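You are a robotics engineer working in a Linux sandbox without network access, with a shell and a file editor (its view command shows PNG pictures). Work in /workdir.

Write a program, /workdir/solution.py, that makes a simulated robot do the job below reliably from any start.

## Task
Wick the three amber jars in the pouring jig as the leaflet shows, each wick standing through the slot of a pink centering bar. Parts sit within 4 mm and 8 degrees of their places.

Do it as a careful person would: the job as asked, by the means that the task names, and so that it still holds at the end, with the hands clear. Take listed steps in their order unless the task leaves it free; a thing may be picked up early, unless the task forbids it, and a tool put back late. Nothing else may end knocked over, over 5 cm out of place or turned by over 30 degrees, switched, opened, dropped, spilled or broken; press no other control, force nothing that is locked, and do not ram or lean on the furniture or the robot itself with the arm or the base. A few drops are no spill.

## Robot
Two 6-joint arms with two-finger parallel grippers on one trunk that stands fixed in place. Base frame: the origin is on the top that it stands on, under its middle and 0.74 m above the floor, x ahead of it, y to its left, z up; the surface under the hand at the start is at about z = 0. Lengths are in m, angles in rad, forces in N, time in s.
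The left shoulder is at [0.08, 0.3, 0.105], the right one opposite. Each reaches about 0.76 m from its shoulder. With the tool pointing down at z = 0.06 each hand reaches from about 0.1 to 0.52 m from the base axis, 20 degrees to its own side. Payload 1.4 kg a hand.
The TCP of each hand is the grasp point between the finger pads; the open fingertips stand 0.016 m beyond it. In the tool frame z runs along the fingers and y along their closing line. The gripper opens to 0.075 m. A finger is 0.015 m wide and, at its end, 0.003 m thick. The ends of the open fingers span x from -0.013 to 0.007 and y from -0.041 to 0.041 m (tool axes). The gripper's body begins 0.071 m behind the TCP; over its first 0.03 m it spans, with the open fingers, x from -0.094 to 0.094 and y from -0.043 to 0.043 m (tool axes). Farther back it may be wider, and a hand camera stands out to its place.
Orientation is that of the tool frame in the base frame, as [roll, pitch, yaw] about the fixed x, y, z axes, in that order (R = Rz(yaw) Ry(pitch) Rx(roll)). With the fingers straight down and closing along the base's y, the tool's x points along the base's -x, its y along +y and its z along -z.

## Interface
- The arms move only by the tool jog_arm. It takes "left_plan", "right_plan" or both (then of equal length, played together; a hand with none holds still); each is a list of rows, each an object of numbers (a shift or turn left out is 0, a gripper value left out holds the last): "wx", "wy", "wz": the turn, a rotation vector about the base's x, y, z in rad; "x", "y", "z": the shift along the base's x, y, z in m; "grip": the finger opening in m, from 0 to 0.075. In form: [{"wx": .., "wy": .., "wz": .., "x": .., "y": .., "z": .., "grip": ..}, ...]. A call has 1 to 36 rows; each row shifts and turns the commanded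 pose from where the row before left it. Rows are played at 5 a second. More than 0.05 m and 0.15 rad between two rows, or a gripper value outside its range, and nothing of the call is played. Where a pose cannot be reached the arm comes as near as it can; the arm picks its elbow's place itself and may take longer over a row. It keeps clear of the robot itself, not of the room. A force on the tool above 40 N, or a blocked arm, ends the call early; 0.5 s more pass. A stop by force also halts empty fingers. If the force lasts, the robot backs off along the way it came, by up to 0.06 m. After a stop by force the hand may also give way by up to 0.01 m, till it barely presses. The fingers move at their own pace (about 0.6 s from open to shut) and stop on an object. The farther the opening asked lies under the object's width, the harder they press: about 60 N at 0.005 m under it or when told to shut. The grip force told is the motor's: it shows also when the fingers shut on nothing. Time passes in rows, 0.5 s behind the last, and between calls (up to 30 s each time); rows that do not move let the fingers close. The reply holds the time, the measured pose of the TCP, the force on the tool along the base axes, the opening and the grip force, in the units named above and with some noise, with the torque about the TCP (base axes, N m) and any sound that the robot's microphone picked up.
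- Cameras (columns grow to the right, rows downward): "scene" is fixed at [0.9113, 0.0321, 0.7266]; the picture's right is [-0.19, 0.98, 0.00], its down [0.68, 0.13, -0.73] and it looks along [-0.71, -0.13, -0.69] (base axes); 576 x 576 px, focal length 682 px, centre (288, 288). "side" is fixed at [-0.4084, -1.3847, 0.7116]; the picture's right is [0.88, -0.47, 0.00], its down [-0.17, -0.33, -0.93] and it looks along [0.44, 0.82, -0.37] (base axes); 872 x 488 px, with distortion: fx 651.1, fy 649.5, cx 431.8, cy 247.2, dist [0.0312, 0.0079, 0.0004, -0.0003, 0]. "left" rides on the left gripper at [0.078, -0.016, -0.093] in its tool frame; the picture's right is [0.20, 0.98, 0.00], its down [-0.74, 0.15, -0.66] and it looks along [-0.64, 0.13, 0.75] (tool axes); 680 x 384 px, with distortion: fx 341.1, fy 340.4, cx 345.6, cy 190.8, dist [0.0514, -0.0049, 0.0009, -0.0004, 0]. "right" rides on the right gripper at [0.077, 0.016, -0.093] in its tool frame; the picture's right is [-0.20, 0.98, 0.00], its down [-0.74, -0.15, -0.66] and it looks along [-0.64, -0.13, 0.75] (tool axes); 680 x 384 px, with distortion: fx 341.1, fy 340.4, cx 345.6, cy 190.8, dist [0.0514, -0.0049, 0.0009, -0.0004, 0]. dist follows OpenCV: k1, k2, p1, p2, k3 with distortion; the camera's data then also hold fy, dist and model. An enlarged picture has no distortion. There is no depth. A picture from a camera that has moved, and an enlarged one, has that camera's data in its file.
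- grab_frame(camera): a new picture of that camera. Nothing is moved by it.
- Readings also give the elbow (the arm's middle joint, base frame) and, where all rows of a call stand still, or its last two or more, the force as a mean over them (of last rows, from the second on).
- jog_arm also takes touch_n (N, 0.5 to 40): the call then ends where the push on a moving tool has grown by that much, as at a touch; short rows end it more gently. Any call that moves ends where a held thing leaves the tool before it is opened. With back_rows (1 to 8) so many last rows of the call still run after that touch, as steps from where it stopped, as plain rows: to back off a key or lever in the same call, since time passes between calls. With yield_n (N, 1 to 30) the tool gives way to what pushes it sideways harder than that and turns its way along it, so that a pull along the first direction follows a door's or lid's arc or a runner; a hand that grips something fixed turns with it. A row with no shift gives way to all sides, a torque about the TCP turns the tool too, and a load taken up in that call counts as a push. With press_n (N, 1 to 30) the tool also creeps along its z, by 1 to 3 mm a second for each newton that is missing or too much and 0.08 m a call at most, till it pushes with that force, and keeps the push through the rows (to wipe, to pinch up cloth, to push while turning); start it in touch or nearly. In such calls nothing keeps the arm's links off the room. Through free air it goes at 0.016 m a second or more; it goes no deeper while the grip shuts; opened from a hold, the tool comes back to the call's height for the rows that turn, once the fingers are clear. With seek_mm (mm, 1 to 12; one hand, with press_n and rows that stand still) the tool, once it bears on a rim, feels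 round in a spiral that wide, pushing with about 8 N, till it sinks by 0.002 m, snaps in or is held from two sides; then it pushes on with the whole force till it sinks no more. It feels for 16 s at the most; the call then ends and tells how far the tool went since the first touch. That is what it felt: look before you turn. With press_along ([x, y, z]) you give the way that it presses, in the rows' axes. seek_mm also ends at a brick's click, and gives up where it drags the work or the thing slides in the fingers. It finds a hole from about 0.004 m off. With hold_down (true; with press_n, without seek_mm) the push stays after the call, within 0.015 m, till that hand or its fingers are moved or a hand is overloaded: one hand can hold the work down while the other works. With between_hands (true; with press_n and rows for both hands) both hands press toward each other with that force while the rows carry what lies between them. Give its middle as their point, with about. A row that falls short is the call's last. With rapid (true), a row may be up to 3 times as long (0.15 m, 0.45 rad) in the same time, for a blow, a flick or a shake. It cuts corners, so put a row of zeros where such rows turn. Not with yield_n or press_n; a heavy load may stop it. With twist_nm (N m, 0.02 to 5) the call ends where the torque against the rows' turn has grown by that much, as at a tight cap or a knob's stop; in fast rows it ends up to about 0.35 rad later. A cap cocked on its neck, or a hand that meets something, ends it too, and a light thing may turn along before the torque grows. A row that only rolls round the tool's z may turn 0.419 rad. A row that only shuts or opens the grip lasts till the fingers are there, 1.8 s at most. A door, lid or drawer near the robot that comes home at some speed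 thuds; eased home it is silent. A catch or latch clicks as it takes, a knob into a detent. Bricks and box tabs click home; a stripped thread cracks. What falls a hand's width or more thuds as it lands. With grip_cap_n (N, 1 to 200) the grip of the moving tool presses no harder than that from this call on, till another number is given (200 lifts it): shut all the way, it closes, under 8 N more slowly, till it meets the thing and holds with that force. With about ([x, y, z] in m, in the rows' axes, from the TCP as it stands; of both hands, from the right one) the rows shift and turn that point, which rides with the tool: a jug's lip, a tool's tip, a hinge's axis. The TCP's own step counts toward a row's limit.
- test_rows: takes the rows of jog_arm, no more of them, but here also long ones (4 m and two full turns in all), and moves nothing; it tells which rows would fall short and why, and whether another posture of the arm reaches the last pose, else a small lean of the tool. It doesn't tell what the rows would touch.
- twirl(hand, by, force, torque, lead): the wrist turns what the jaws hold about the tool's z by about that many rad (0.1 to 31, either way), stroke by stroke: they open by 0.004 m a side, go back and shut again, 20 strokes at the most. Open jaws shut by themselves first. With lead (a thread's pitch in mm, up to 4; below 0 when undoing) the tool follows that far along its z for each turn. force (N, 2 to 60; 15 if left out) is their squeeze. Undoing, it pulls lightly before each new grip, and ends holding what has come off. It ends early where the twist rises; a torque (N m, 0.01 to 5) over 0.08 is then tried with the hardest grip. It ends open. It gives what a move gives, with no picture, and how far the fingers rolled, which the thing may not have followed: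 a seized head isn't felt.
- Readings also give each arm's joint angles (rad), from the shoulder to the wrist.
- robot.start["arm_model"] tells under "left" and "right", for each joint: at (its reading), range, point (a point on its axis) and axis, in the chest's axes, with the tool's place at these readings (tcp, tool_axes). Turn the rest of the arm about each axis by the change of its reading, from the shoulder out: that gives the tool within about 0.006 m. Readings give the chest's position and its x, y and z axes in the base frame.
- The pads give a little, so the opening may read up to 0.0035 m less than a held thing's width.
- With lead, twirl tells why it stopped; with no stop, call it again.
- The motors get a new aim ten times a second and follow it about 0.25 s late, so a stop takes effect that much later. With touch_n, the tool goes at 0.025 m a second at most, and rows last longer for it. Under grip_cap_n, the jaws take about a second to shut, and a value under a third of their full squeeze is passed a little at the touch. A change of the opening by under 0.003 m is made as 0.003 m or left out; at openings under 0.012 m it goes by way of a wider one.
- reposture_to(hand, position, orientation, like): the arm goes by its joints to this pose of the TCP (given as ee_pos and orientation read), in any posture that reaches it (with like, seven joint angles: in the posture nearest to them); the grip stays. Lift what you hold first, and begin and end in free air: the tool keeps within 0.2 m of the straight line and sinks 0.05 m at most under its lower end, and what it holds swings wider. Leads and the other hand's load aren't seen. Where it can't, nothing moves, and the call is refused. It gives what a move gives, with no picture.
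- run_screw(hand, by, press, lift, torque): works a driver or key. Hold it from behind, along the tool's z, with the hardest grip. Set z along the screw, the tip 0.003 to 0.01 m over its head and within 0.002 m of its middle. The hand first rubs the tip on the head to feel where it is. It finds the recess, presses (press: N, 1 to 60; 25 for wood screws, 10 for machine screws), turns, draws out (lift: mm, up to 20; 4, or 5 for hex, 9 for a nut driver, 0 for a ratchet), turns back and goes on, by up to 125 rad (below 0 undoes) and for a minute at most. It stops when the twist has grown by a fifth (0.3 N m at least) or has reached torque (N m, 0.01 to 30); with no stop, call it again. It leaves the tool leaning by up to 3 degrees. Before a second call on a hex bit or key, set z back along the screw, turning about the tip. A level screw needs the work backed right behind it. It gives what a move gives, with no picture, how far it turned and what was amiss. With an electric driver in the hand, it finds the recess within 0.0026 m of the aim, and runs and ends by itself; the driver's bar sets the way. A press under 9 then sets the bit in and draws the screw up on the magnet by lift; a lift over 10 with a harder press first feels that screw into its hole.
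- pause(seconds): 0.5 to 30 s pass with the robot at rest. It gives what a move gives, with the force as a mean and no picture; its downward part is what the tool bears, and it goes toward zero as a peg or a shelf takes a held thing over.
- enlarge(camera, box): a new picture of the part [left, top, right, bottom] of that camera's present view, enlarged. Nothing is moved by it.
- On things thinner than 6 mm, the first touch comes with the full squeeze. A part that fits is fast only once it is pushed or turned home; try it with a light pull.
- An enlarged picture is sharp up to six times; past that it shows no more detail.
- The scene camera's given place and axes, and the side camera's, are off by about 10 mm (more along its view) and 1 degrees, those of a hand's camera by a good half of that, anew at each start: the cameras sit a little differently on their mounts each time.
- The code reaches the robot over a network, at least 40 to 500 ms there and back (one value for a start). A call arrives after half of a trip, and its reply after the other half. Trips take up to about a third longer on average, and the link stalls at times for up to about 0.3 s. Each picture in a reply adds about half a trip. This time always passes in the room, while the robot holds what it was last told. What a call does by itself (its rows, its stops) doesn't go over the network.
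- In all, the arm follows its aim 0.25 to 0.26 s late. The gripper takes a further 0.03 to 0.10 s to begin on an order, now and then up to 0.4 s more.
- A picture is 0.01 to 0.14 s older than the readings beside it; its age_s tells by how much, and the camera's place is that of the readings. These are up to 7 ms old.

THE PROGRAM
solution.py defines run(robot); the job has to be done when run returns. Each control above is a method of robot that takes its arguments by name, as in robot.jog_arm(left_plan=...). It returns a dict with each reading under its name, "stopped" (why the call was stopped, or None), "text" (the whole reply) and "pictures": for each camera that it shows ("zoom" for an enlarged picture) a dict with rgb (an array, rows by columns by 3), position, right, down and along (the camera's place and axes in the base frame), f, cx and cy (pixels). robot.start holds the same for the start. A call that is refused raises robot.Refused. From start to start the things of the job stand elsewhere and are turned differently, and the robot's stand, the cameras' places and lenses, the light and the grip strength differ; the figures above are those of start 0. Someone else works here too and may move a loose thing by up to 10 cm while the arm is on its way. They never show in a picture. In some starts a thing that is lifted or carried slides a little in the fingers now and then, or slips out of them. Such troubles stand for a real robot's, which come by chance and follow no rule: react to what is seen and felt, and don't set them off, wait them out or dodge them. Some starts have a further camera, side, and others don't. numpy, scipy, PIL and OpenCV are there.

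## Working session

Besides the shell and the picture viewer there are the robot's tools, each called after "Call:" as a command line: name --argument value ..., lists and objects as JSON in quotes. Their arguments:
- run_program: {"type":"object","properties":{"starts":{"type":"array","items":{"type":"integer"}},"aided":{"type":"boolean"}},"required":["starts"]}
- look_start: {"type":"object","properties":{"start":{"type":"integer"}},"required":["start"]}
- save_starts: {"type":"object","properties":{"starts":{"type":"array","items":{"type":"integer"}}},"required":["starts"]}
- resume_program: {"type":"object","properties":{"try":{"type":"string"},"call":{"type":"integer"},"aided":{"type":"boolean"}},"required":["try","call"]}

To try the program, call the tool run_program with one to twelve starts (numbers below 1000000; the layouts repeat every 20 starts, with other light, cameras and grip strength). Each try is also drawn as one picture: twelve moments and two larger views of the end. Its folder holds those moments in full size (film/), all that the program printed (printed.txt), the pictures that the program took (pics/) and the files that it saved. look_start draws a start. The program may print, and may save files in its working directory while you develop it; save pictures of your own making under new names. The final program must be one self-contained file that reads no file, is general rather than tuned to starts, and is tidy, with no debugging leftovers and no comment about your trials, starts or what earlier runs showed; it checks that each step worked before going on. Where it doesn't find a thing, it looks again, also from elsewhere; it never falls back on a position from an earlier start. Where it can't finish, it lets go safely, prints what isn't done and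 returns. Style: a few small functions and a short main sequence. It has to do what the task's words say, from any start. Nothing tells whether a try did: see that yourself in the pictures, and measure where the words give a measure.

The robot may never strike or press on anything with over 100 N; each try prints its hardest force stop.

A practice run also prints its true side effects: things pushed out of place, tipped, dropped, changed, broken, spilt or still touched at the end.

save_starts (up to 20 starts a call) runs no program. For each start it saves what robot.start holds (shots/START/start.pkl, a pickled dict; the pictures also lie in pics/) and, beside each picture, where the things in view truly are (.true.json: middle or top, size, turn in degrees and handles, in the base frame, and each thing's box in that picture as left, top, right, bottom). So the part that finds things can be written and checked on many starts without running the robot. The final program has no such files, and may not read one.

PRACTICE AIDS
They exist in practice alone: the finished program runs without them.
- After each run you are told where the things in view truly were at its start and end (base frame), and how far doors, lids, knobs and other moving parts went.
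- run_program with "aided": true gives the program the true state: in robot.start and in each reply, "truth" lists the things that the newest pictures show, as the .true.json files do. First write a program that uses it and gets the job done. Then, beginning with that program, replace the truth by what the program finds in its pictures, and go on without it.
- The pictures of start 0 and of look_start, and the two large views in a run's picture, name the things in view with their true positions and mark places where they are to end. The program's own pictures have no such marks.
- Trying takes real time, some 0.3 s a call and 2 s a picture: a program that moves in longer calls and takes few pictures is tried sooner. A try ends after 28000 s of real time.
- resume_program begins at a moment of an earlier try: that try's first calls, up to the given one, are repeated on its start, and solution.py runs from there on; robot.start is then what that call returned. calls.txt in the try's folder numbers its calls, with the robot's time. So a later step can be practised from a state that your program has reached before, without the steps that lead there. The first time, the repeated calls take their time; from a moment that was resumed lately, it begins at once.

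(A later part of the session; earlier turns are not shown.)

Call:
run_program --starts '[200,201,203,207,208,215]'

```text
start 200: the program ran to its end; ended at 783 s after 639 calls; force stops 0; side effects: none; picture: runs/026_start200/film.png
truly, at the start (base frame, m): amber jar middle [0.291, 0.152, 0.042], turned -158.0 degrees; wooden wick middle [0.395, -0.035, 0.058], turned -82.0 degrees; centering bar middle [0.224, -0.346, 0.012], turned -9.0 degrees; amber jar middle [0.385, 0.13, 0.042], turned -90.0 degrees; wooden wick middle [0.395, -0.095, 0.058], turned -100.0 degrees; centering bar middle [0.331, -0.295, 0.02], turned -88.0 degrees; amber jar middle [0.405, 0.04, 0.042], turned -90.0 degrees; wooden wick middle [0.395, -0.155, 0.058], turned -87.0 degrees; centering bar middle [0.462, -0.291, 0.02], turned -27.0 degrees; yellow tea towel middle [0.363, -0.492, 0.008], its own corners [[0.211, -0.447, 0.001], [0.213, -0.578, 0.001], [0.258, -0.537, 0.006], [0.424, -0.384, 0.001]], 35% lying open; wicking board middle [0.355, -0.07, 0.01], turned -90.0 degrees; pouring jig middle [0.28, -0.07, 0.023], turned -90.0 degrees; leaflet middle [0.636, -0.065, 0.133], turned -91.0 degrees
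truly, at the end (base frame, m): amber jar middle [0.281, 0.018, 0.048], turned 170.0 degrees; wooden wick middle [0.282, 0.019, 0.069], turned -90.0 degrees; centering bar middle [0.281, 0.018, 0.081], turned 90.0 degrees; amber jar middle [0.28, -0.071, 0.048], turned -117.0 degrees; wooden wick middle [0.28, -0.158, 0.069], turned -89.0 degrees; centering bar middle [0.279, -0.071, 0.081], turned -90.0 degrees; amber jar middle [0.28, -0.159, 0.048], turned -110.0 degrees; wooden wick middle [0.281, -0.071, 0.069], turned -92.0 degrees; centering bar middle [0.28, -0.159, 0.081], turned 90.0 degrees; yellow tea towel middle [0.363, -0.492, 0.008], its own corners [[0.211, -0.447, 0.001], [0.213, -0.578, 0.001], [0.258, -0.537, 0.006], [0.424, -0.384, 0.001]], 35% lying open; wicking board middle [0.355, -0.07, 0.01], turned -90.0 degrees; pouring jig middle [0.28, -0.07, 0.023], turned -90.0 degrees; leaflet middle [0.636, -0.065, 0.133], turned -91.0 degrees
All jars are in place.
All wicks are in place.
All bars are in place.

start 201: the program ran to its end; ended at 690 s after 705 calls; force stops 0; side effects: none; picture: runs/026_start201/film.png
truly, at the start (base frame, m): amber jar middle [0.313, 0.177, 0.042], turned 3.0 degrees; wooden wick middle [0.395, -0.035, 0.058], turned -82.0 degrees; centering bar middle [0.19, -0.126, 0.011], turned -145.0 degrees; amber jar middle [0.449, 0.036, 0.042], turned -156.0 degrees; wooden wick middle [0.395, -0.095, 0.058], turned -100.0 degrees; centering bar middle [0.193, -0.331, 0.012], turned -43.0 degrees; amber jar middle [0.471, -0.124, 0.042], turned -139.0 degrees; wooden wick middle [0.395, -0.155, 0.058], turned -87.0 degrees; centering bar middle [0.44, -0.224, 0.02], turned -2.0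 degrees; yellow tea towel middle [0.363, -0.492, 0.008], its own corners [[0.211, -0.447, 0.001], [0.213, -0.578, 0.001], [0.258, -0.537, 0.006], [0.424, -0.384, 0.001]], 35% lying open; wicking board middle [0.355, -0.07, 0.01], turned -90.0 degrees; pouring jig middle [0.28, -0.07, 0.023], turned -90.0 degrees; leaflet middle [0.63, -0.086, 0.133], turned -92.0 degrees; orange t-shirt middle [0.131, 0.628, 0.032], its own corners (two of the hem, then the upper outer ends) [[0.135, 0.549, 0.001], [0.127, 0.621, 0.001], [0.229, 0.677, 0.001], [0.054, 0.573, 0.001]], the middle of its top edge [0.153, 0.712, 0.005], 20% lying open
truly, at the end (base frame, m): amber jar middle [0.28, 0.017, 0.048], turned -29.0 degrees; wooden wick middle [0.281, 0.018, 0.07], turned -90.0 degrees; centering bar middle [0.28, -0.159, 0.081], turned -90.0 degrees; amber jar middle [0.281, -0.071, 0.048], turned -149.0 degrees; wooden wick middle [0.28, -0.07, 0.069], turned -90.0 degrees; centering bar middle [0.28, 0.017, 0.081], turned 90.0 degrees; amber jar middle [0.28, -0.159, 0.048], turned -128.0 degrees; wooden wick middle [0.28, -0.158, 0.069], turned -90.0 degrees; centering bar middle [0.281, -0.071, 0.081], turned 90.0 degrees; yellow tea towel middle [0.363, -0.492, 0.008], its own corners [[0.211, -0.447, 0.001], [0.213, -0.578, 0.001], [0.258, -0.537, 0.006], [0.424, -0.384, 0.001]], 35% lying open; wicking board middle [0.355, -0.07, 0.01], turned -90.0 degrees; leaflet middle [0.63, -0.086, 0.133], turned -92.0 degrees; pouring jig middle [0.28, -0.07, 0.023], turned -90.0 degrees
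All jars are in place.
All wicks are in place.
All bars are in place.

start 203: the program ran to its end; ended at 231 s after 169 calls; force stops 0; side effects: none; picture: runs/026_start203/film.png
truly, at the start (base frame, m): amber jar middle [0.135, 0.008, 0.03], turned 134.0 degrees; wooden wick middle [0.345, 0.015, 0.058], turned -82.0 degrees; centering bar middle [0.266, -0.24, 0.02], turned -179.0 degrees; amber jar middle [0.332, 0.092, 0.042], turned 72.0 degrees; wooden wick middle [0.345, -0.045, 0.058], turned -100.0 degrees; centering bar middle [0.147, -0.169, 0.008], turned 83.0 degrees; amber jar middle [0.428, -0.056, 0.042], turned -100.0 degrees; wooden wick middle [0.345, -0.105, 0.058], turned -87.0 degrees; centering bar middle [0.409, -0.23, 0.02], turned -99.0 degrees; yellow tea towel middle [0.313, -0.442, 0.008], its own corners [[0.161, -0.397, 0.001], [0.163, -0.528, 0.001], [0.208, -0.487, 0.006], [0.374, -0.334, 0.001]], 35% lying open; wicking board middle [0.305, -0.02, 0.01], turned -90.0 degrees; leaflet middle [0.58, -0.034, 0.133], turned -91.0 degrees; pouring jig middle [0.23, -0.02, 0.023], turned -90.0 degrees
truly, at the end (base frame, m): amber jar middle [0.23, -0.02, 0.048], turned 116.0 degrees; wooden wick middle [0.345, 0.015, 0.058], turned -82.0 degrees; centering bar middle [0.266, -0.24, 0.02], turned -179.0 degrees; amber jar middle [0.23, 0.067, 0.048], turned 72.0 degrees; wooden wick middle [0.345, -0.045, 0.058], turned -100.0 degrees; centering bar middle [0.147, -0.169, 0.008], turned 83.0 degrees; amber jar middle [0.459, -0.06, 0.039], turned -103.0 degrees; wooden wick middle [0.345, -0.105, 0.058], turned -87.0 degrees; centering bar middle [0.409, -0.23, 0.02], turned -99.0 degrees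; yellow tea towel middle [0.313, -0.442, 0.008], its own corners [[0.161, -0.397, 0.001], [0.163, -0.528, 0.001], [0.208, -0.487, 0.006], [0.374, -0.334, 0.001]], 35% lying open; wicking board middle [0.305, -0.02, 0.01], turned -90.0 degrees; leaflet middle [0.58, -0.034, 0.133], turned -91.0 degrees; pouring jig middle [0.23, -0.02, 0.023], turned -90.0 degrees
Trouble: a jar slipped out of the fingers
Trouble: no jar can be taken where it lies
Trouble: no jar can be taken where it lies
Trouble: no jar can be taken where it lies
Trouble: no jar can be taken where it lies
Trouble: no jar can be taken where it lies
Trouble: no jar can be taken where it lies
Trouble: no jar can be taken where it lies
Not done: 1 of the 3 jars not in place.
Not done: 3 of the 3 wicks not in place.
Not done: 3 of the 3 bars not in place.

start 207: the program ran to its end; ended at 554 s after 401 calls; force stops 0; side effects: none; picture: runs/026_start207/film.png
truly, at the start (base frame, m): amber jar middle [0.309, 0.304, 0.036], turned 78.0 degrees; wooden wick middle [0.395, 0.065, 0.058], turned -82.0 degrees; centering bar middle [0.338, -0.234, 0.016], turned 60.0 degrees; amber jar middle [0.474, -0.056, 0.042], turned -143.0 degrees; wooden wick middle [0.395, 0.005, 0.058], turned -100.0 degrees; centering bar middle [0.191, -0.033, 0.012], turned -94.0 degrees; amber jar middle [0.472, 0.176, 0.042], turned -180.0 degrees; wooden wick middle [0.395, -0.055, 0.058], turned -87.0 degrees; centering bar middle [0.476, -0.2, 0.02], turned 105.0 degrees; yellow tea towel middle [0.363, -0.392, 0.008], its own corners [[0.211, -0.347, 0.001], [0.213, -0.478, 0.001], [0.258, -0.437, 0.006], [0.424, -0.284, 0.001]], 35% lying open; wicking board middle [0.355, 0.03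, 0.01], turned -90.0 degrees; pouring jig middle [0.28, 0.03, 0.023], turned -90.0 degrees; leaflet middle [0.632, 0.006, 0.133], turned -91.0 degrees
truly, at the end (base frame, m): amber jar middle [0.28, 0.031, 0.048], turned 19.0 degrees; wooden wick middle [0.28, 0.117, 0.069], turned -91.0 degrees; centering bar middle [0.338, -0.234, 0.016], turned 59.0 degrees; amber jar middle [0.281, -0.057, 0.048], turned -130.0 degrees; wooden wick middle [0.28, 0.029, 0.069], turned -91.0 degrees; centering bar middle [0.191, -0.033, 0.012], turned -94.0 degrees; amber jar middle [0.281, 0.118, 0.048], turned 125.0 degrees; wooden wick middle [0.28, -0.057, 0.069], turned -90.0 degrees; centering bar middle [0.476, -0.2, 0.02], turned 105.0 degrees; yellow tea towel middle [0.363, -0.392, 0.008], its own corners [[0.211, -0.347, 0.001], [0.213, -0.478, 0.001], [0.258, -0.437, 0.006], [0.424, -0.284, 0.001]], 35% lying open; wicking board middle [0.355, 0.03, 0.01], turned -90.0 degrees; leaflet middle [0.632, 0.006, 0.133], turned -91.0 degrees; pouring jig middle [0.28, 0.03, 0.023], turned -90.0 degrees
Trouble: a jar slipped out of the fingers
Trouble: a wick is not where it was
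Trouble: a wick is not where it was
Trouble: no wick can be taken where it lies
Trouble: no wick can be taken where it lies
Trouble: no wick can be taken where it lies
Trouble: no wick can be taken where it lies
Trouble: no wick can be taken where it lies
Trouble: no wick can be taken where it lies
Trouble: no wick can be taken where it lies
Trouble: no wick can be taken where it lies
All jars are in place.
Not done: 1 of the 3 wicks not in place.
Not done: 3 of the 3 bars not in place.

start 208: the program ran to its end; ended at 700 s after 769 calls; force stops 0; side effects: none; picture: runs/026_start208/film.png
truly, at the start (base frame, m): amber jar middle [0.295, 0.144, 0.039], turned 82.0 degrees; wooden wick middle [0.345, -0.085, 0.058], turned -82.0 degrees; centering bar middle [0.29, -0.367, 0.02], turned -50.0 degrees; amber jar middle [0.384, 0.023, 0.042], turned -34.0 degrees; wooden wick middle [0.345, -0.145, 0.058], turned -100.0 degrees; centering bar middle [0.137, -0.312, 0.012], turned 85.0 degrees; amber jar middle [0.417, -0.215, 0.042], turned -26.0 degrees; wooden wick middle [0.345, -0.205, 0.058], turned -87.0 degrees; centering bar middle [0.373, -0.359, 0.02], turned 52.0 degrees; wicking board middle [0.305, -0.12, 0.01], turned -90.0 degrees; pouring jig middle [0.23, -0.12, 0.023], turned -90.0 degrees; leaflet middle [0.584, -0.081, 0.133], turned -90.0 degrees; yellow tea towel middle [0.313, -0.542, 0.008], its own corners [[0.161, -0.497, 0.001], [0.163, -0.628, 0.001], [0.208, -0.587, 0.006], [0.374, -0.434, 0.001]], 35% lying open
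truly, at the end (base frame, m): amber jar middle [0.23, -0.033, 0.048], turned 49.0 degrees; wooden wick middle [0.231, -0.208, 0.069], turned -90.0 degrees; centering bar middle [0.231, -0.033, 0.081], turned 90.0 degrees; amber jar middle [0.23, -0.121, 0.048], turned -9.0 degrees; wooden wick middle [0.23, -0.12, 0.069], turned -90.0 degrees; centering bar middle [0.23, -0.209, 0.081], turned -90.0 degrees; amber jar middle [0.23, -0.209, 0.048], turned -1.0 degrees; wooden wick middle [0.23, -0.032, 0.069], turned -90.0 degrees; centering bar middle [0.23, -0.121, 0.081], turned 90.0 degrees; yellow tea towel middle [0.313, -0.542, 0.008], its own corners [[0.161, -0.497, 0.001], [0.163, -0.628, 0.001], [0.208, -0.587, 0.006], [0.374, -0.434, 0.001]], 35% lying open; leaflet middle [0.584, -0.081, 0.133], turned -90.0 degrees; wicking board middle [0.305, -0.12, 0.01], turned -90.0 degrees; pouring jig middle [0.23, -0.12, 0.023], turned -90.0 degrees
All jars are in place.
All wicks are in place.
All bars are in place.

start 215: the program ran to its end; ended at 742 s after 607 calls; force stops 0; side effects: none; picture: runs/026_start215/film.png
truly, at the start (base frame, m): amber jar middle [0.319, 0.211, 0.035], turned 107.0 degrees; wooden wick middle [0.395, -0.035, 0.058], turned -82.0 degrees; centering bar middle [0.182, -0.187, 0.008], turned 124.0 degrees; amber jar middle [0.385, 0.13, 0.042], turned -90.0 degrees; wooden wick middle [0.395, -0.095, 0.058], turned -100.0 degrees; centering bar middle [0.224, -0.283, 0.02], turned -39.0 degrees; amber jar middle [0.405, -0.222, 0.042], turned -90.0 degrees; wooden wick middle [0.395, -0.155, 0.058], turned -87.0 degrees; centering bar middle [0.464, -0.122, 0.02], turned -121.0 degrees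; yellow tea towel middle [0.363, -0.492, 0.008], its own corners [[0.211, -0.447, 0.001], [0.213, -0.578, 0.001], [0.258, -0.537, 0.006], [0.424, -0.384, 0.001]], 35% lying open; wicking board middle [0.355, -0.07, 0.01], turned -90.0 degrees; pouring jig middle [0.28, -0.07, 0.023], turned -90.0 degrees; leaflet middle [0.618, -0.084, 0.133], turned -92.0 degrees; orange t-shirt middle [0.131, 0.628, 0.032], its own corners (two of the hem, then the upper outer ends) [[0.135, 0.549, 0.001], [0.127, 0.621, 0.001], [0.229, 0.677, 0.001], [0.054, 0.573, 0.001]], the middle of its top edge [0.153, 0.712, 0.005], 20% lying open
truly, at the end (base frame, m): amber jar middle [0.28, -0.071, 0.048], turned 56.0 degrees; wooden wick middle [0.28, 0.018, 0.069], turned -89.0 degrees; centering bar middle [0.281, -0.159, 0.081], turned 90.0 degrees; amber jar middle [0.28, 0.017, 0.048], turned -101.0 degrees; wooden wick middle [0.28, -0.07, 0.069], turned -90.0 degrees; centering bar middle [0.28, -0.071, 0.081], turned 90.0 degrees; amber jar middle [0.281, -0.159, 0.048], turned -20.0 degrees; wooden wick middle [0.281, -0.158, 0.069], turned -90.0 degrees; centering bar middle [0.28, 0.017, 0.081], turned -90.0 degrees; yellow tea towel middle [0.363, -0.492, 0.008], its own corners [[0.211, -0.447, 0.001], [0.213, -0.578, 0.001], [0.258, -0.537, 0.006], [0.424, -0.384, 0.001]], 35% lying open; leaflet middle [0.618, -0.084, 0.133], turned -92.0 degrees; wicking board middle [0.355, -0.07, 0.01], turned -90.0 degrees; pouring jig middle [0.28, -0.07, 0.023], turned -90.0 degrees
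All jars are in place.
All wicks are in place.
All bars are in place.
```

View /workdir/runs/026_start203/film.png

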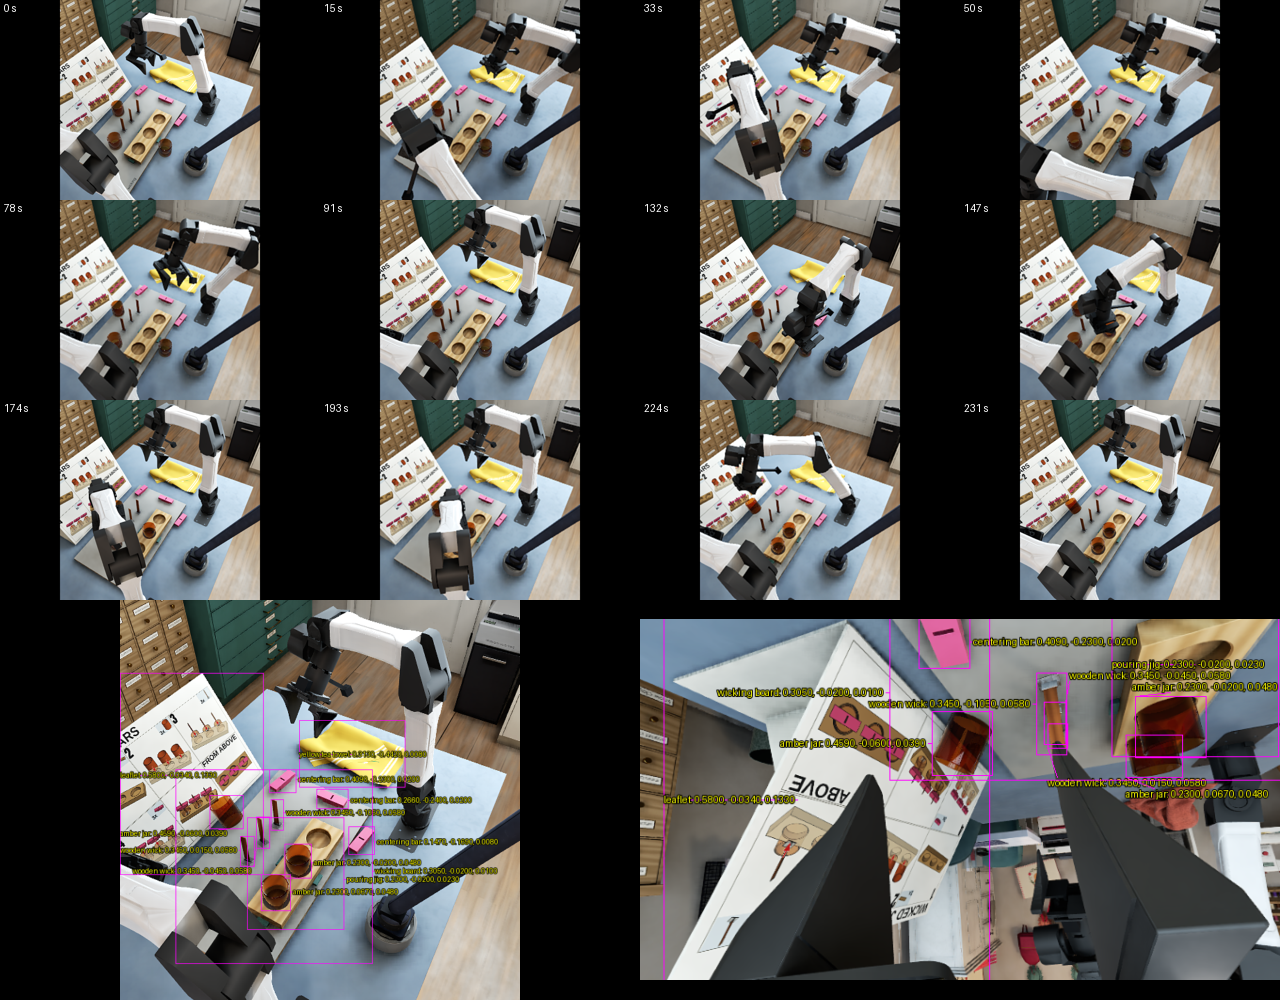

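View /workdir/runs/026_start207/film.png

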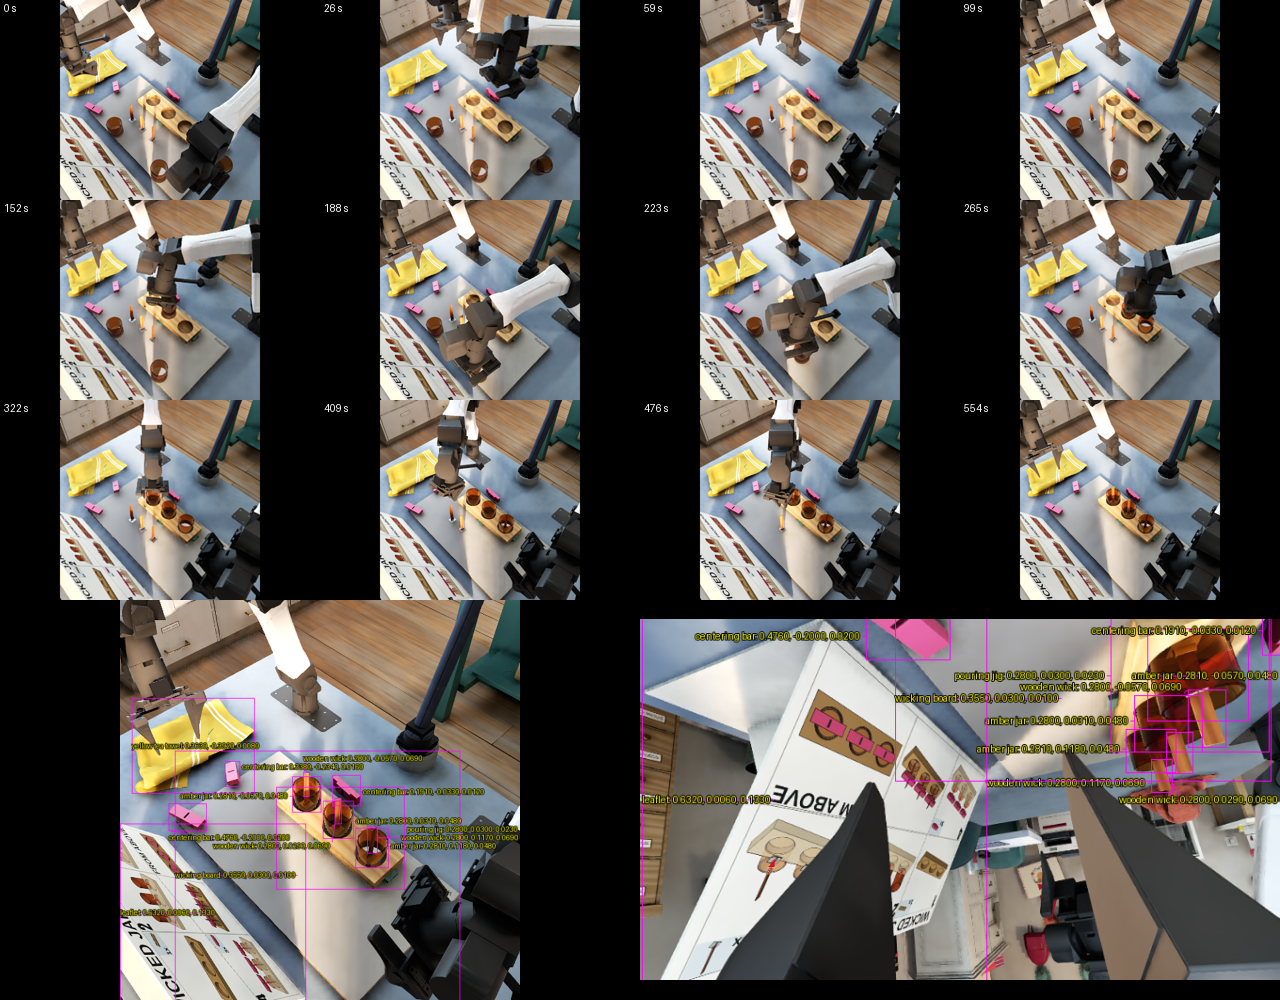

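```bash
cd /workdir && wc -l src/* && ls runs/026_start203 runs/026_start203/pics | head -80
```

```text
   67 src/a_geometry.py
   99 src/b_shapes.py
  279 src/c_vision.py
   91 src/d_chain.py
  205 src/e_arm.py
  123 src/f_kinds.py
  148 src/g_finding.py
  247 src/h_cell.py
  132 src/i_planning.py
  142 src/j_handling.py
  107 src/k_main.py
 1640 total
runs/026_start203:
calls.txt
film
film.png
pics
printed.txt
solution.py

runs/026_start203/pics:
000_left.json
000_left.png
000_right.json
000_right.png
000_scene.json
000_scene.png
000_side.json
000_side.png
005_left.json
005_left.png
007_left.json
007_left.png
010_right.json
010_right.png
012_right.json
012_right.png
013_scene.json
013_scene.png
016_left.json
016_left.png
019_left.json
019_left.png
023_left.json
023_left.png
026_left.json
026_left.png
028_left.json
028_left.png
031_right.json
031_right.png
034_right.json
034_right.png
038_right.json
038_right.png
042_right.json
042_right.png
044_right.json
044_right.png
045_scene.json
045_scene.png
071_right.json
071_right.png
072_scene.json
072_scene.png
073_zoom.json
073_zoom.png
074_zoom.json
074_zoom.png
076_zoom.json
076_zoom.png
077_zoom.json
077_zoom.png
087_right.json
087_right.png
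088_zoom.json
088_zoom.png
089_zoom.json
089_zoom.png
090_zoom.json
090_zoom.png
097_zoom.json
097_zoom.png
098_zoom.json
098_zoom.png
099_zoom.json
099_zoom.png
112_zoom.json
112_zoom.png
113_zoom.json
113_zoom.png
114_zoom.json
```

```bash
cd /workdir && cat src/a_geometry.py src/b_shapes.py src/c_vision.py
```

```text
"""Wicks three jars: jars into the jig's pockets, a wick into each jar, a centering bar over each wick.

The jig, as the cameras show it, fixes the frame, and each arm's errors are learnt from pictures of it.
Things are found by their colour and measured by fitting their edges: before a grip, in the hand, and in place.
A step that does not work out raises Trouble; the job then goes on from what a new look shows.
"""
import itertools
from collections import defaultdict, namedtuple

import cv2
import numpy as np
from numpy.linalg import inv, norm
from scipy.spatial import ConvexHull
from scipy.spatial.transform import Rotation

MM, DEG = 0.001, np.pi / 180
X, Y, Z = np.eye(3)


# ---------------------------------------------------------------- poses

def rot(vector):
    return cv2.Rodrigues(np.array(vector, float))[0]


def rotvec(R):
    return Rotation.from_matrix(R[:3, :3]).as_rotvec()


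def pose(place=(0, 0, 0), R=np.eye(3)):
    T = np.eye(4)
    T[:3, :3], T[:3, 3] = R, place
    return T


def from_twist(twist):
    return pose(twist[:3], rot(twist[3:]))


def to_twist(T):
    return np.r_[T[:3, 3], rotvec(T)]


def apply(T, points):
    return np.asarray(points) @ T[:3, :3].T + T[:3, 3]


def shifted(T, shift):
    return pose(T[:3, 3] + shift, T[:3, :3])


def unit(v):
    return v / (norm(v, axis=-1, keepdims=True) + 1e-12)


def spread(mm, degrees):
    """Covariance of a twist from its standard deviations."""
    return np.diag(np.r_[np.ones(3) * mm * MM, np.ones(3) * degrees * DEG] ** 2)


def reframed(cov, T):
    """The covariance of a twist about the frame T, as seen from the frame that T is given in."""
    R = T[:3, :3]
    slopes = np.block([[R, np.cross(T[:3, 3], R.T).T], [0 * R, R]])
    return slopes @ cov @ slopes.T


# ---------------------------------------------------------------- shapes (mm)

SHARP, ROUND, HOLE, PLAIN = range(4)


class Shape:
    """Convex solids of one colour, with points along their edges.

    An edge row holds: point, tangent, the normals of its two faces, kind.
    The last `plain` solids have no colour to go by; glass shows its colour only `rim` inside its outline.
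    """

    def __init__(self, colour, solids, spacing=2.0, holes=(), plain=0, rim=0):
        self.colour, self.rim = colour, rim * MM
        self.corners = [np.array(solid, float) * MM for solid in solids]
        self.planes, rows = [], list(holes)
        for index, corners in enumerate(self.corners):
            hull = ConvexHull(corners)
            self.planes.append(np.unique(hull.equations.round(6), axis=0))
            for i, k in itertools.product(range(len(hull.simplices)), range(3)):
                j = hull.neighbors[i, k]
                n1, n2 = hull.equations[[i, j], :3]
                if i < j and n1 @ n2 < 1 - 1e-6:
                    a, b = corners[np.delete(hull.simplices[i], k)] / MM
                    kind = PLAIN if index >= len(solids) - plain else ROUND if n1 @ n2 > 0.9 else SHARP
                    rows += edge(a, b, n1, n2, kind, spacing)
        self.edges = np.array(rows)
        self.cloud = np.unique(np.vstack([*self.corners, self.edges[::len(rows) // 120 + 1, :3]]), axis=0)
        self.middle = (self.cloud.min(0) + self.cloud.max(0)) / 2
        self.radius = norm(self.cloud - self.middle, axis=1).max()

    def distance(self, points):
        """A lower bound of each point's distance from the shape; below 0 inside it."""
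        return np.min([(points @ planes[:, :3].T + planes[:, 3]).max(-1) for planes in self.planes], 0)


def edge(a, b, n1, n2, kind, spacing):
    """The rows of a straight edge from a to b."""
    a, b = np.array(a, float), np.array(b, float)
    count = max(1, round(norm(b - a) / spacing))
    return [np.r_[(a + (b - a) * (i + 0.5) / count) * MM, unit(b - a), n1, n2, kind] for i in range(count)]


def box(xs, ys, zs):
    return list(itertools.product(xs, ys, zs))


def ring(radius, z, count=60):
    return [(radius * np.cos(a), radius * np.sin(a), z) for a in np.arange(count) * 2 * np.pi / count]


def mouth(x, radius, z, chamfer):
    """The edges of a round, chamfered hole in a top face."""
    rows = []
    for out in np.array(ring(1, 0)):
        along, slope = np.cross(Z, out), unit(Z - out)
        rows.append(np.r_[(x * X + radius * out + (z - chamfer) * Z) * MM, along, slope, -out, HOLE])
        rows.append(np.r_[(x * X + (radius + chamfer) * out + z * Z) * MM, along, Z, slope, ROUND])
    return rows


def slot(half_x, half_y, z):
    """The edges of an oblong hole in a face that looks along the sign of z."""
    corners = [np.array([sx * half_x, sy * half_y, z]) for sx, sy in ((1, 1), (-1, 1), (-1, -1), (1, -1))]
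    return [row for a, b in zip(corners, corners[1:] + corners[:1])
            for row in edge(a, b, np.sign(z) * Z, -unit((a + b) * (X + Y)), HOLE, 1.0)]


POCKETS, BOARD_TOP, JIG_TOP = (-88, 0, 88), 0.012, 0.034
JIG = Shape('wood', [box((-135, 135), (-42, 42), (0, 22))], 3.0,
            [row for x in POCKETS for row in mouth(x, 28.7, 22, 1.6)])
BOARD = Shape('grey', [box((-250, 250), (-65, 215), (-12, 0))], 8.0)
JAR = Shape('amber', [ring(28, -30) + ring(28, 30)], 3.0, rim=3.5)
WICK = Shape('wick', [box((-0.9, 0.9), (-6.35, 6.35), (-39, 46)), box((-11, 11), (-11, 11), (-46, -45))], 1.5, plain=1)
BOSS = [(x, np.clip(y, -12, 12), z) for x, y, z in ring(24.4, -3) + ring(24, -8) if abs(y) < 12.5]
BAR = Shape('pink', [box((-38, 38), (-12, 12), (-3, 8)), BOSS], 2.0, slot(1.8, 7.4, 8) + slot(3.7, 9.4, -8))


def finger(side):
    """A finger in the tool's frame, from cuts through it: z, its span along x, its span along y."""
    levels = [(13.3, 6.6, -5.3, 0, 2.8), (-13.4, 6.7, -28.1, 0.75, 7.5),
              (-55, 7, -66.3, 3.5, 24.7), (-78, 8, -86, 3, 26)]
    cuts = [box((near, far), (side * inner, side * outer), (z,)) for z, near, far, inner, outer in levels]
    shape = Shape('black', [a + b for a, b in zip(cuts, cuts[1:])], 1.5)
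    height, steep, kind = shape.edges[:, 2], np.abs(shape.edges[:, 5]) > 0.3, shape.edges[:, 12]
    shape.edges = shape.edges[(steep | (height > 0.012)) & (height > -0.05) & (kind == SHARP)]
    return shape


FINGERS = {side: finger(side) for side in (1, -1)}
PALM = Shape('black', [box((-96, 12), (-48, 48), (-104, -69)), box((-76, -10), (-33, 33), (-200, -102)),
                       box((-120, -76), (-33, 33), (-200, -135))], 10)
CAMERA = Shape('black', [box((-18, 18), (-17, 17), (-30, 4)), box((-12, 12), (0, 95), (-30, -8))], 6)
LINK = Shape('white', [box((-35, 35), (-40, 40), (-35, 290))], 15)
SHOULDER = Shape('black', [ring(42, 0, 12) + ring(42, 135, 12)], 15)
TRUNK = Shape('black', [ring(55, 0, 12) + ring(55, 90, 12), box((-25, 25), (-25, 25), (90, 700))], 20)
LEAFLET = Shape('white', [box((-260, 260), (238, 450), (-12,)) + box((-260, 260), (345, 390), (255,))], 20)


# ---------------------------------------------------------------- vision

class Body:
    """Something with a pose. With a covariance the pose may be fitted; with a parent it rides on that."""

    def __init__(self, T, shape=None, cov=None, parent=None):
        self.shape, self.parent = shape, parent
        self.expect(T, cov)

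    def expect(self, T, cov):
        self.local, self.prior, self.cov, self.doubt = T, T, cov, cov

    @property
    def T(self):
        return self.local if self.parent is None else self.parent.T @ self.local

    def surprise(self):
        """The squared distance from the prior, in standard deviations."""
        off = to_twist(inv(self.prior) @ self.local)
        return off @ inv(self.cov) @ off

    def chain(self):
        return [self] + (self.parent.chain() if self.parent else [])


def ramp(value, low, high):
    return np.clip((value - low) / (high - low), 0, 1)


def colour_map(rgb, colour):
    """How well each pixel fits a named colour, from 0 to 1, with the hue of glaring pixels set right."""
    hue, sat, value = cv2.split(cv2.cvtColor(rgb, cv2.COLOR_RGB2HSV))
    hue = (hue + 90) % 360 - 90
    hue -= ramp(value, 0.92, 0.98) * ramp(sat, 0.6, 0.45) * 0.7 * np.clip(hue - np.clip(hue, -40, 36), -22, 26)
    sat = sat * value / (value + 0.03)
    if colour == 'pink':
        return ramp(hue, -65, -50) * ramp(hue, 0, -8) * ramp(sat, 0.15, 0.3)
    if colour == 'amber':
        return ramp(hue, -15, -5) * ramp(hue, 37, 29) * ramp(sat, 0.3, 0.6)
    if colour == 'wick':
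        return ramp(hue, 3, 12) * ramp(hue, 38, 31) * ramp(sat, 0.3, 0.55)
    if colour == 'wood':
        return ramp(hue, 22, 30) * ramp(hue, 55, 47) * ramp(sat, 0.03, 0.35) ** 0.6
    if colour == 'black':
        return ramp(value, 0.6, 0.2) * ramp(sat * value, 0.15, 0.08)
    return ramp(sat, 0.3, 0.12) * ramp(value, 0.1, 0.25)


class View(Body):
    """A picture without distortion, with the pose of its camera and what may block its sight."""

    def __init__(self, picture, T, parent, blockers=()):
        super().__init__(T, parent=parent)
        self.focal = np.array([picture['f'], picture.get('fy', picture['f'])])
        self.centre = np.array([picture['cx'], picture['cy']]) - 0.5
        self.image = np.ascontiguousarray(picture['rgb'], np.uint8)
        if 'dist' in picture:
            K = np.array([[self.focal[0], 0, self.centre[0]], [0, self.focal[1], self.centre[1]], [0, 0, 1]])
            self.image = cv2.undistort(self.image, K, np.array(picture['dist'], float))
        self.border = np.array([20, 10] if 'dist' in picture else [0, 0])
        self.size, self.blockers, self.white = np.array(self.image.shape[1::-1]), list(blockers), 255

    def project(self, points):
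        """The points' pixels and depths."""
        local = apply(inv(self.T), points)
        depth = np.maximum(local[..., 2], 1e-3)
        return local[..., :2] / depth[..., None] * self.focal + self.centre, depth

    def inside(self, pixels, margin=5):
        return np.all((pixels > self.border + margin) & (pixels < self.size - 1 - self.border - margin), axis=-1)

    def sees(self, points, others, but=None):
        """Which points lie in the picture with nothing known before them."""
        pixels, depth = self.project(points)
        eye, seen = self.T[:3, 3], self.inside(pixels) & (depth > 0.02)
        rays, distance = unit(points - eye), norm(points - eye, axis=1)
        for body in [*self.blockers, *others]:
            if body is not but:
                seen[seen] = first_hit(eye, rays[seen], body, MM) > distance[seen] - 0.002
        return seen

    def patch(self, pixels, margin):
        """The part of the picture round the pixels, and where they lie in it."""
        low = np.clip(pixels.reshape(-1, 2).min(0) - margin, 0, self.size - 2).astype(int)
        high = np.clip(pixels.reshape(-1, 2).max(0) + margin, low + 2, self.size).astype(int)
        rgb = np.minimum(self.image[low[1]:high[1], low[0]:high[0]] / np.float32(self.white), 1)
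        return cv2.GaussianBlur(rgb, (0, 0), 0.6), pixels - low

    def sample(self, colour, pixels, blur):
        """Red, green, blue and the fit to the colour at an array of pixels."""
        rgb, pixels = self.patch(pixels, 3 * blur + 4)
        layer = np.dstack([np.sqrt(rgb + 0.02), colour_map(rgb, colour)])
        layer = cv2.GaussianBlur(layer, (2 * round(2.5 * blur) + 1,) * 2, blur) if blur > 0.7 else layer
        table = pixels.reshape(-1, *pixels.shape[-2:]).astype(np.float32)
        values = cv2.remap(layer, table, None, cv2.INTER_LINEAR, borderMode=cv2.BORDER_REPLICATE)
        return values.reshape(*pixels.shape[:-1], 4)


def first_hit(origin, rays, body, grow=0.0):
    """How far each ray runs before it enters the body."""
    back = inv(body.T)
    origin, rays = apply(back, origin), rays @ back[:3, :3].T
    nearest = np.full(len(rays), np.inf)
    offset = body.shape.middle - origin
    close = np.flatnonzero(offset @ offset - np.maximum(rays @ offset, 0) ** 2 < (body.shape.radius + 2 * grow) ** 2)
    for planes in body.shape.planes if len(close) else []:
        rate = rays[close] @ planes[:, :3].T
        run = (grow - planes[:, :3] @ origin - planes[:, 3]) / np.where(np.abs(rate) < 1e-9, 1e-9, rate)
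        enter, leave = np.where(rate < 0, run, 0).max(1), np.where(rate >= 0, run, np.inf).min(1)
        nearest[close] = np.minimum(nearest[close], np.where(enter < leave, enter, np.inf))
    return nearest


class Contour:
    """The edges of a thing that a view should show, and the colour steps found near them."""

    def __init__(self, view, thing, others):
        self.view, self.thing = view, thing
        rows, T, eye = thing.shape.edges, thing.T, view.T[:3, 3]
        points, kind = apply(T, rows[:, :3]), rows[:, 12]
        tangent, n1, n2 = (rows[:, i:i + 3] @ T[:3, :3].T for i in (3, 6, 9))
        rays = unit(points - eye)
        front1, front2 = np.sum(n1 * rays, 1) < 0, np.sum(n2 * rays, 1) < 0
        pixels, depth = view.project(points)
        keep = np.where(kind == ROUND, front1 != front2, np.where(kind == HOLE, front1, front1 | front2))
        crosswise = norm(np.cross(tangent, rays), axis=1) > 0.2
        keep = np.flatnonzero(keep & view.inside(pixels) & (depth > 0.02) & crosswise)
        distance = norm(points - eye, axis=1)
        keep = keep[first_hit(eye, rays[keep], thing) > distance[keep] - 0.004]
        self.possible = len(keep)
        keep = keep[view.sees(points[keep], others, thing)]
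        out = unit(np.cross(tangent[keep], rays[keep]))
        out *= np.sign(np.sum(out * (n1 + n2)[keep], 1))[:, None]
        self.local, self.pixels = rows[keep, :3], pixels[keep]
        self.scale = view.focal[0] / depth[keep]
        along = view.project(points[keep] + 1e-4 * tangent[keep])[0] - self.pixels
        self.normal = unit(along[:, ::-1] * (1, -1))
        outward = view.project(points[keep] + 1e-4 * out)[0] - self.pixels
        self.normal *= np.sign(np.sum(self.normal * outward, 1))[:, None]
        self.inset = thing.shape.rim * self.scale[:, None] * self.normal
        beside = unit(points[keep] + 0.5 * MM * out - eye)
        self.hole, self.plain = kind[keep] == HOLE, kind[keep] == PLAIN
        self.outline = np.isinf(first_hit(eye, beside, thing)) & ~self.plain

    def scan(self, span):
        """Finds the colour steps within span (m) of each edge point, and weighs them."""
        self.span = np.maximum(span * self.scale, 2.5)
        step = self.span / 12
        offsets = step[:, None] * np.arange(-18, 19)
        across = self.pixels[:, None] + offsets[..., None] * self.normal[:, None]
        along = self.normal[:, None, ::-1] * (1, -1) * np.maximum(step, 1.2)[:, None, None]
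        lines = np.array([across - along, across, across + along, across - self.inset[:, None]])
        samples = self.view.sample(self.thing.shape.colour, lines, np.median(step))
        profile = samples[:3].mean(0)
        slope = (profile[:, 4:, :3] - profile[:, :-4, :3])[:, 3:-3]
        light = slope.mean(2)
        strength = np.sqrt(light ** 2 + 3 * np.sum((slope - light[..., None]) ** 2, 2))
        before, here, after = strength[:, :-2], strength[:, 1:-1], strength[:, 2:]
        peak = (here >= before) & (here > after)
        between = (after - before) / (4 * here - 2 * before - 2 * after + 1e-9)
        self.found = offsets[:, 6:-6] + step[:, None] * peak * between
        inner, outer = np.maximum(profile, samples[3])[:, :-12, 3], profile[:, 12:, 3]
        parting = np.clip(inner - outer, 0, 1)
        fits = np.where(self.outline[:, None], 0.15 + 0.35 * inner + 0.5 * parting, 0.1 + 0.4 * inner)
        fits = np.where(self.hole[:, None], 0.1 + 0.7 * (light[:, 1:-1] < 0), fits)
        fits[self.plain] = 0.4
        rank = np.sqrt(here / (here.max(1, keepdims=True) + 1e-9))
        self.weight = peak * fits * here ** 2 / (here ** 2 + 0.04 ** 2) * rank

    def match(self, width):
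        """Per edge point: the miss in pixels, its trust, and how the miss grows as the point moves."""
        points = apply(self.thing.T, self.local)
        pixels, depth = self.view.project(points)
        misses = self.found - np.sum((pixels - self.pixels) * self.normal, 1)[:, None]
        likely = self.weight * np.exp(-0.5 * (misses / (width * self.span[:, None])) ** 2)
        rows, best = np.arange(len(points)), likely.argmax(1)
        gain = self.normal * self.view.focal
        gain = np.c_[gain, -np.sum(gain * (pixels - self.view.centre) / self.view.focal, 1)] / depth[:, None]
        return misses[rows, best], likely[rows, best], points, gain @ self.view.T[:3, :3].T


def contours(pairs, others):
    return [c for c in (Contour(view, thing, others) for view, thing in pairs) if len(c.local) > 3]


def refine(bodies, pairs, others, spans):
    """Moves the bodies till the edges of each (view, thing) pair lie on those in the picture."""
    size = 6 * len(bodies)
    for span in spans:
        seen = contours(pairs, others)
        for contour in seen:
            contour.scan(span * MM)
        for width in (0.6, 0.45, 0.33, 0.25):
            stiffness, pull = np.zeros((size, size)), np.zeros(size)
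            for contour in seen:
                miss, trust, points, gain = contour.match(width)
                J = np.zeros((len(miss), size))
                for i, body in enumerate(bodies):
                    sign = (body in contour.thing.chain()) - (body in contour.view.chain())
                    R, origin = body.T[:3, :3], body.T[:3, 3]
                    J[:, 6 * i:6 * i + 6] = sign * np.c_[gain @ R, np.cross(points - origin, gain) @ R]
                noise = 1.0 + (0.3 * MM * contour.scale) ** 2 + (0.2 * contour.span) ** 2
                weight = trust / (trust + 0.15) / noise
                stiffness += J.T @ (J * weight[:, None])
                pull += J.T @ (miss * weight)
            for i, body in enumerate(bodies):
                part, hold = slice(6 * i, 6 * i + 6), inv(body.cov)
                stiffness[part, part] += hold
                pull[part] -= hold @ to_twist(inv(body.prior) @ body.local)
            for body, twist in zip(bodies, np.linalg.solve(stiffness, pull).reshape(-1, 6)):
                body.local = body.local @ from_twist(twist)
    for i, body in enumerate(bodies):
        body.doubt = inv(stiffness)[6 * i:6 * i + 6, 6 * i:6 * i + 6]


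def search(body, pairs, others, spans, tries=600):
    """Draws poses of one body about its prior and homes in on the one whose outlines part the colours best."""
    rng, cov = np.random.default_rng(0), body.cov
    for span in spans:
        twists = rng.multivariate_normal(np.zeros(6), cov, tries, method='cholesky')
        twists[0] = 0
        turns = Rotation.from_rotvec(twists[:, 3:]).as_matrix()
        off = twists + to_twist(inv(body.prior) @ body.local)
        scores, count = np.zeros(tries), 1
        for c in contours(pairs, others):
            pick = np.flatnonzero(c.outline)[::max(1, c.outline.sum() // 120)]
            if not len(pick):
                continue
            points = apply(inv(body.T) @ c.thing.T, c.local[pick])
            if body in c.thing.chain():
                points = points @ turns.transpose(0, 2, 1) + twists[:, None, :3]
            else:
                points = (points - twists[:, None, :3]) @ turns
            pixels = c.view.project(apply(body.T, points))[0]
            reach = max(span * MM * np.median(c.scale), 1.5)
            sides = np.array([pixels - c.inset[pick] / 2 + k * reach * c.normal[pick] for k in (-1, 1)])
            inner, outer = c.view.sample(c.thing.shape.colour, sides, 0.6 * reach)[..., 3]
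            scores += np.sum((inner - outer) * c.view.inside(pixels, 0), 1)
            count += len(pick)
        scores = scores / count - 0.004 * np.sum(off @ inv(body.cov) * off, 1)
        best = twists[np.argsort(-scores)[:tries // 25]]
        body.local = body.local @ from_twist(best[:5].mean(0))
        cov = np.cov(best.T) + 0.15 * cov


def seek(body, pairs, others, span, tries=1000):
    """Like search, but by the colour steps within span (mm) of all edges; colour alone misleads on glass."""
    rng, cov, tables, slopes = np.random.default_rng(0), body.cov, [], []
    for contour in contours(pairs, others):
        contour.scan(span * MM)
        _, _, points, gain = contour.match(1)
        R, origin = body.T[:3, :3], body.T[:3, 3]
        slopes.append(np.c_[gain @ R, np.cross(points - origin, gain) @ R] * 12 / contour.span[:, None])
        tables.append(np.max(contour.weight[:, None] * np.exp(-0.5 * (np.arange(-16, 17)[:, None] - (
            contour.found * 12 / contour.span[:, None])[:, None]) ** 2), 2))
    if tables:
        table, slope, best = np.vstack(tables), np.vstack(slopes), np.zeros((1, 6))
        for _ in range(5):
            twists = best[rng.integers(len(best), size=tries)]
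            twists += rng.multivariate_normal(np.zeros(6), cov, tries, method='cholesky')
            off = twists + to_twist(inv(body.prior) @ body.local)
            scores = table[np.arange(len(table)), np.clip(twists @ slope.T + 16.5, 0, 32).astype(int)].mean(1)
            scores -= 0.003 * np.sum(off @ inv(body.cov) * off, 1)
            best, cov = twists[np.argsort(-scores)[:tries // 40]], cov / 5
        body.local = body.local @ from_twist(best[0])


def agreement(pairs, others, span=2, outlines=True):
    """How well the pictures bear out the holes and outlines (0 to 1), and the share of the edges in sight."""
    trusts, shown, possible = [np.zeros(1 if outlines else 6)], 0, 1
    for view, thing in pairs:
        c = Contour(view, thing, others)
        shown, possible = shown + len(c.local), possible + c.possible
        if len(c.local) > 3:
            c.scan(span * MM)
            trusts.append(c.match(0.3)[1][c.outline & outlines | c.hole])
    return np.concatenate(trusts).mean(), shown / possible
```

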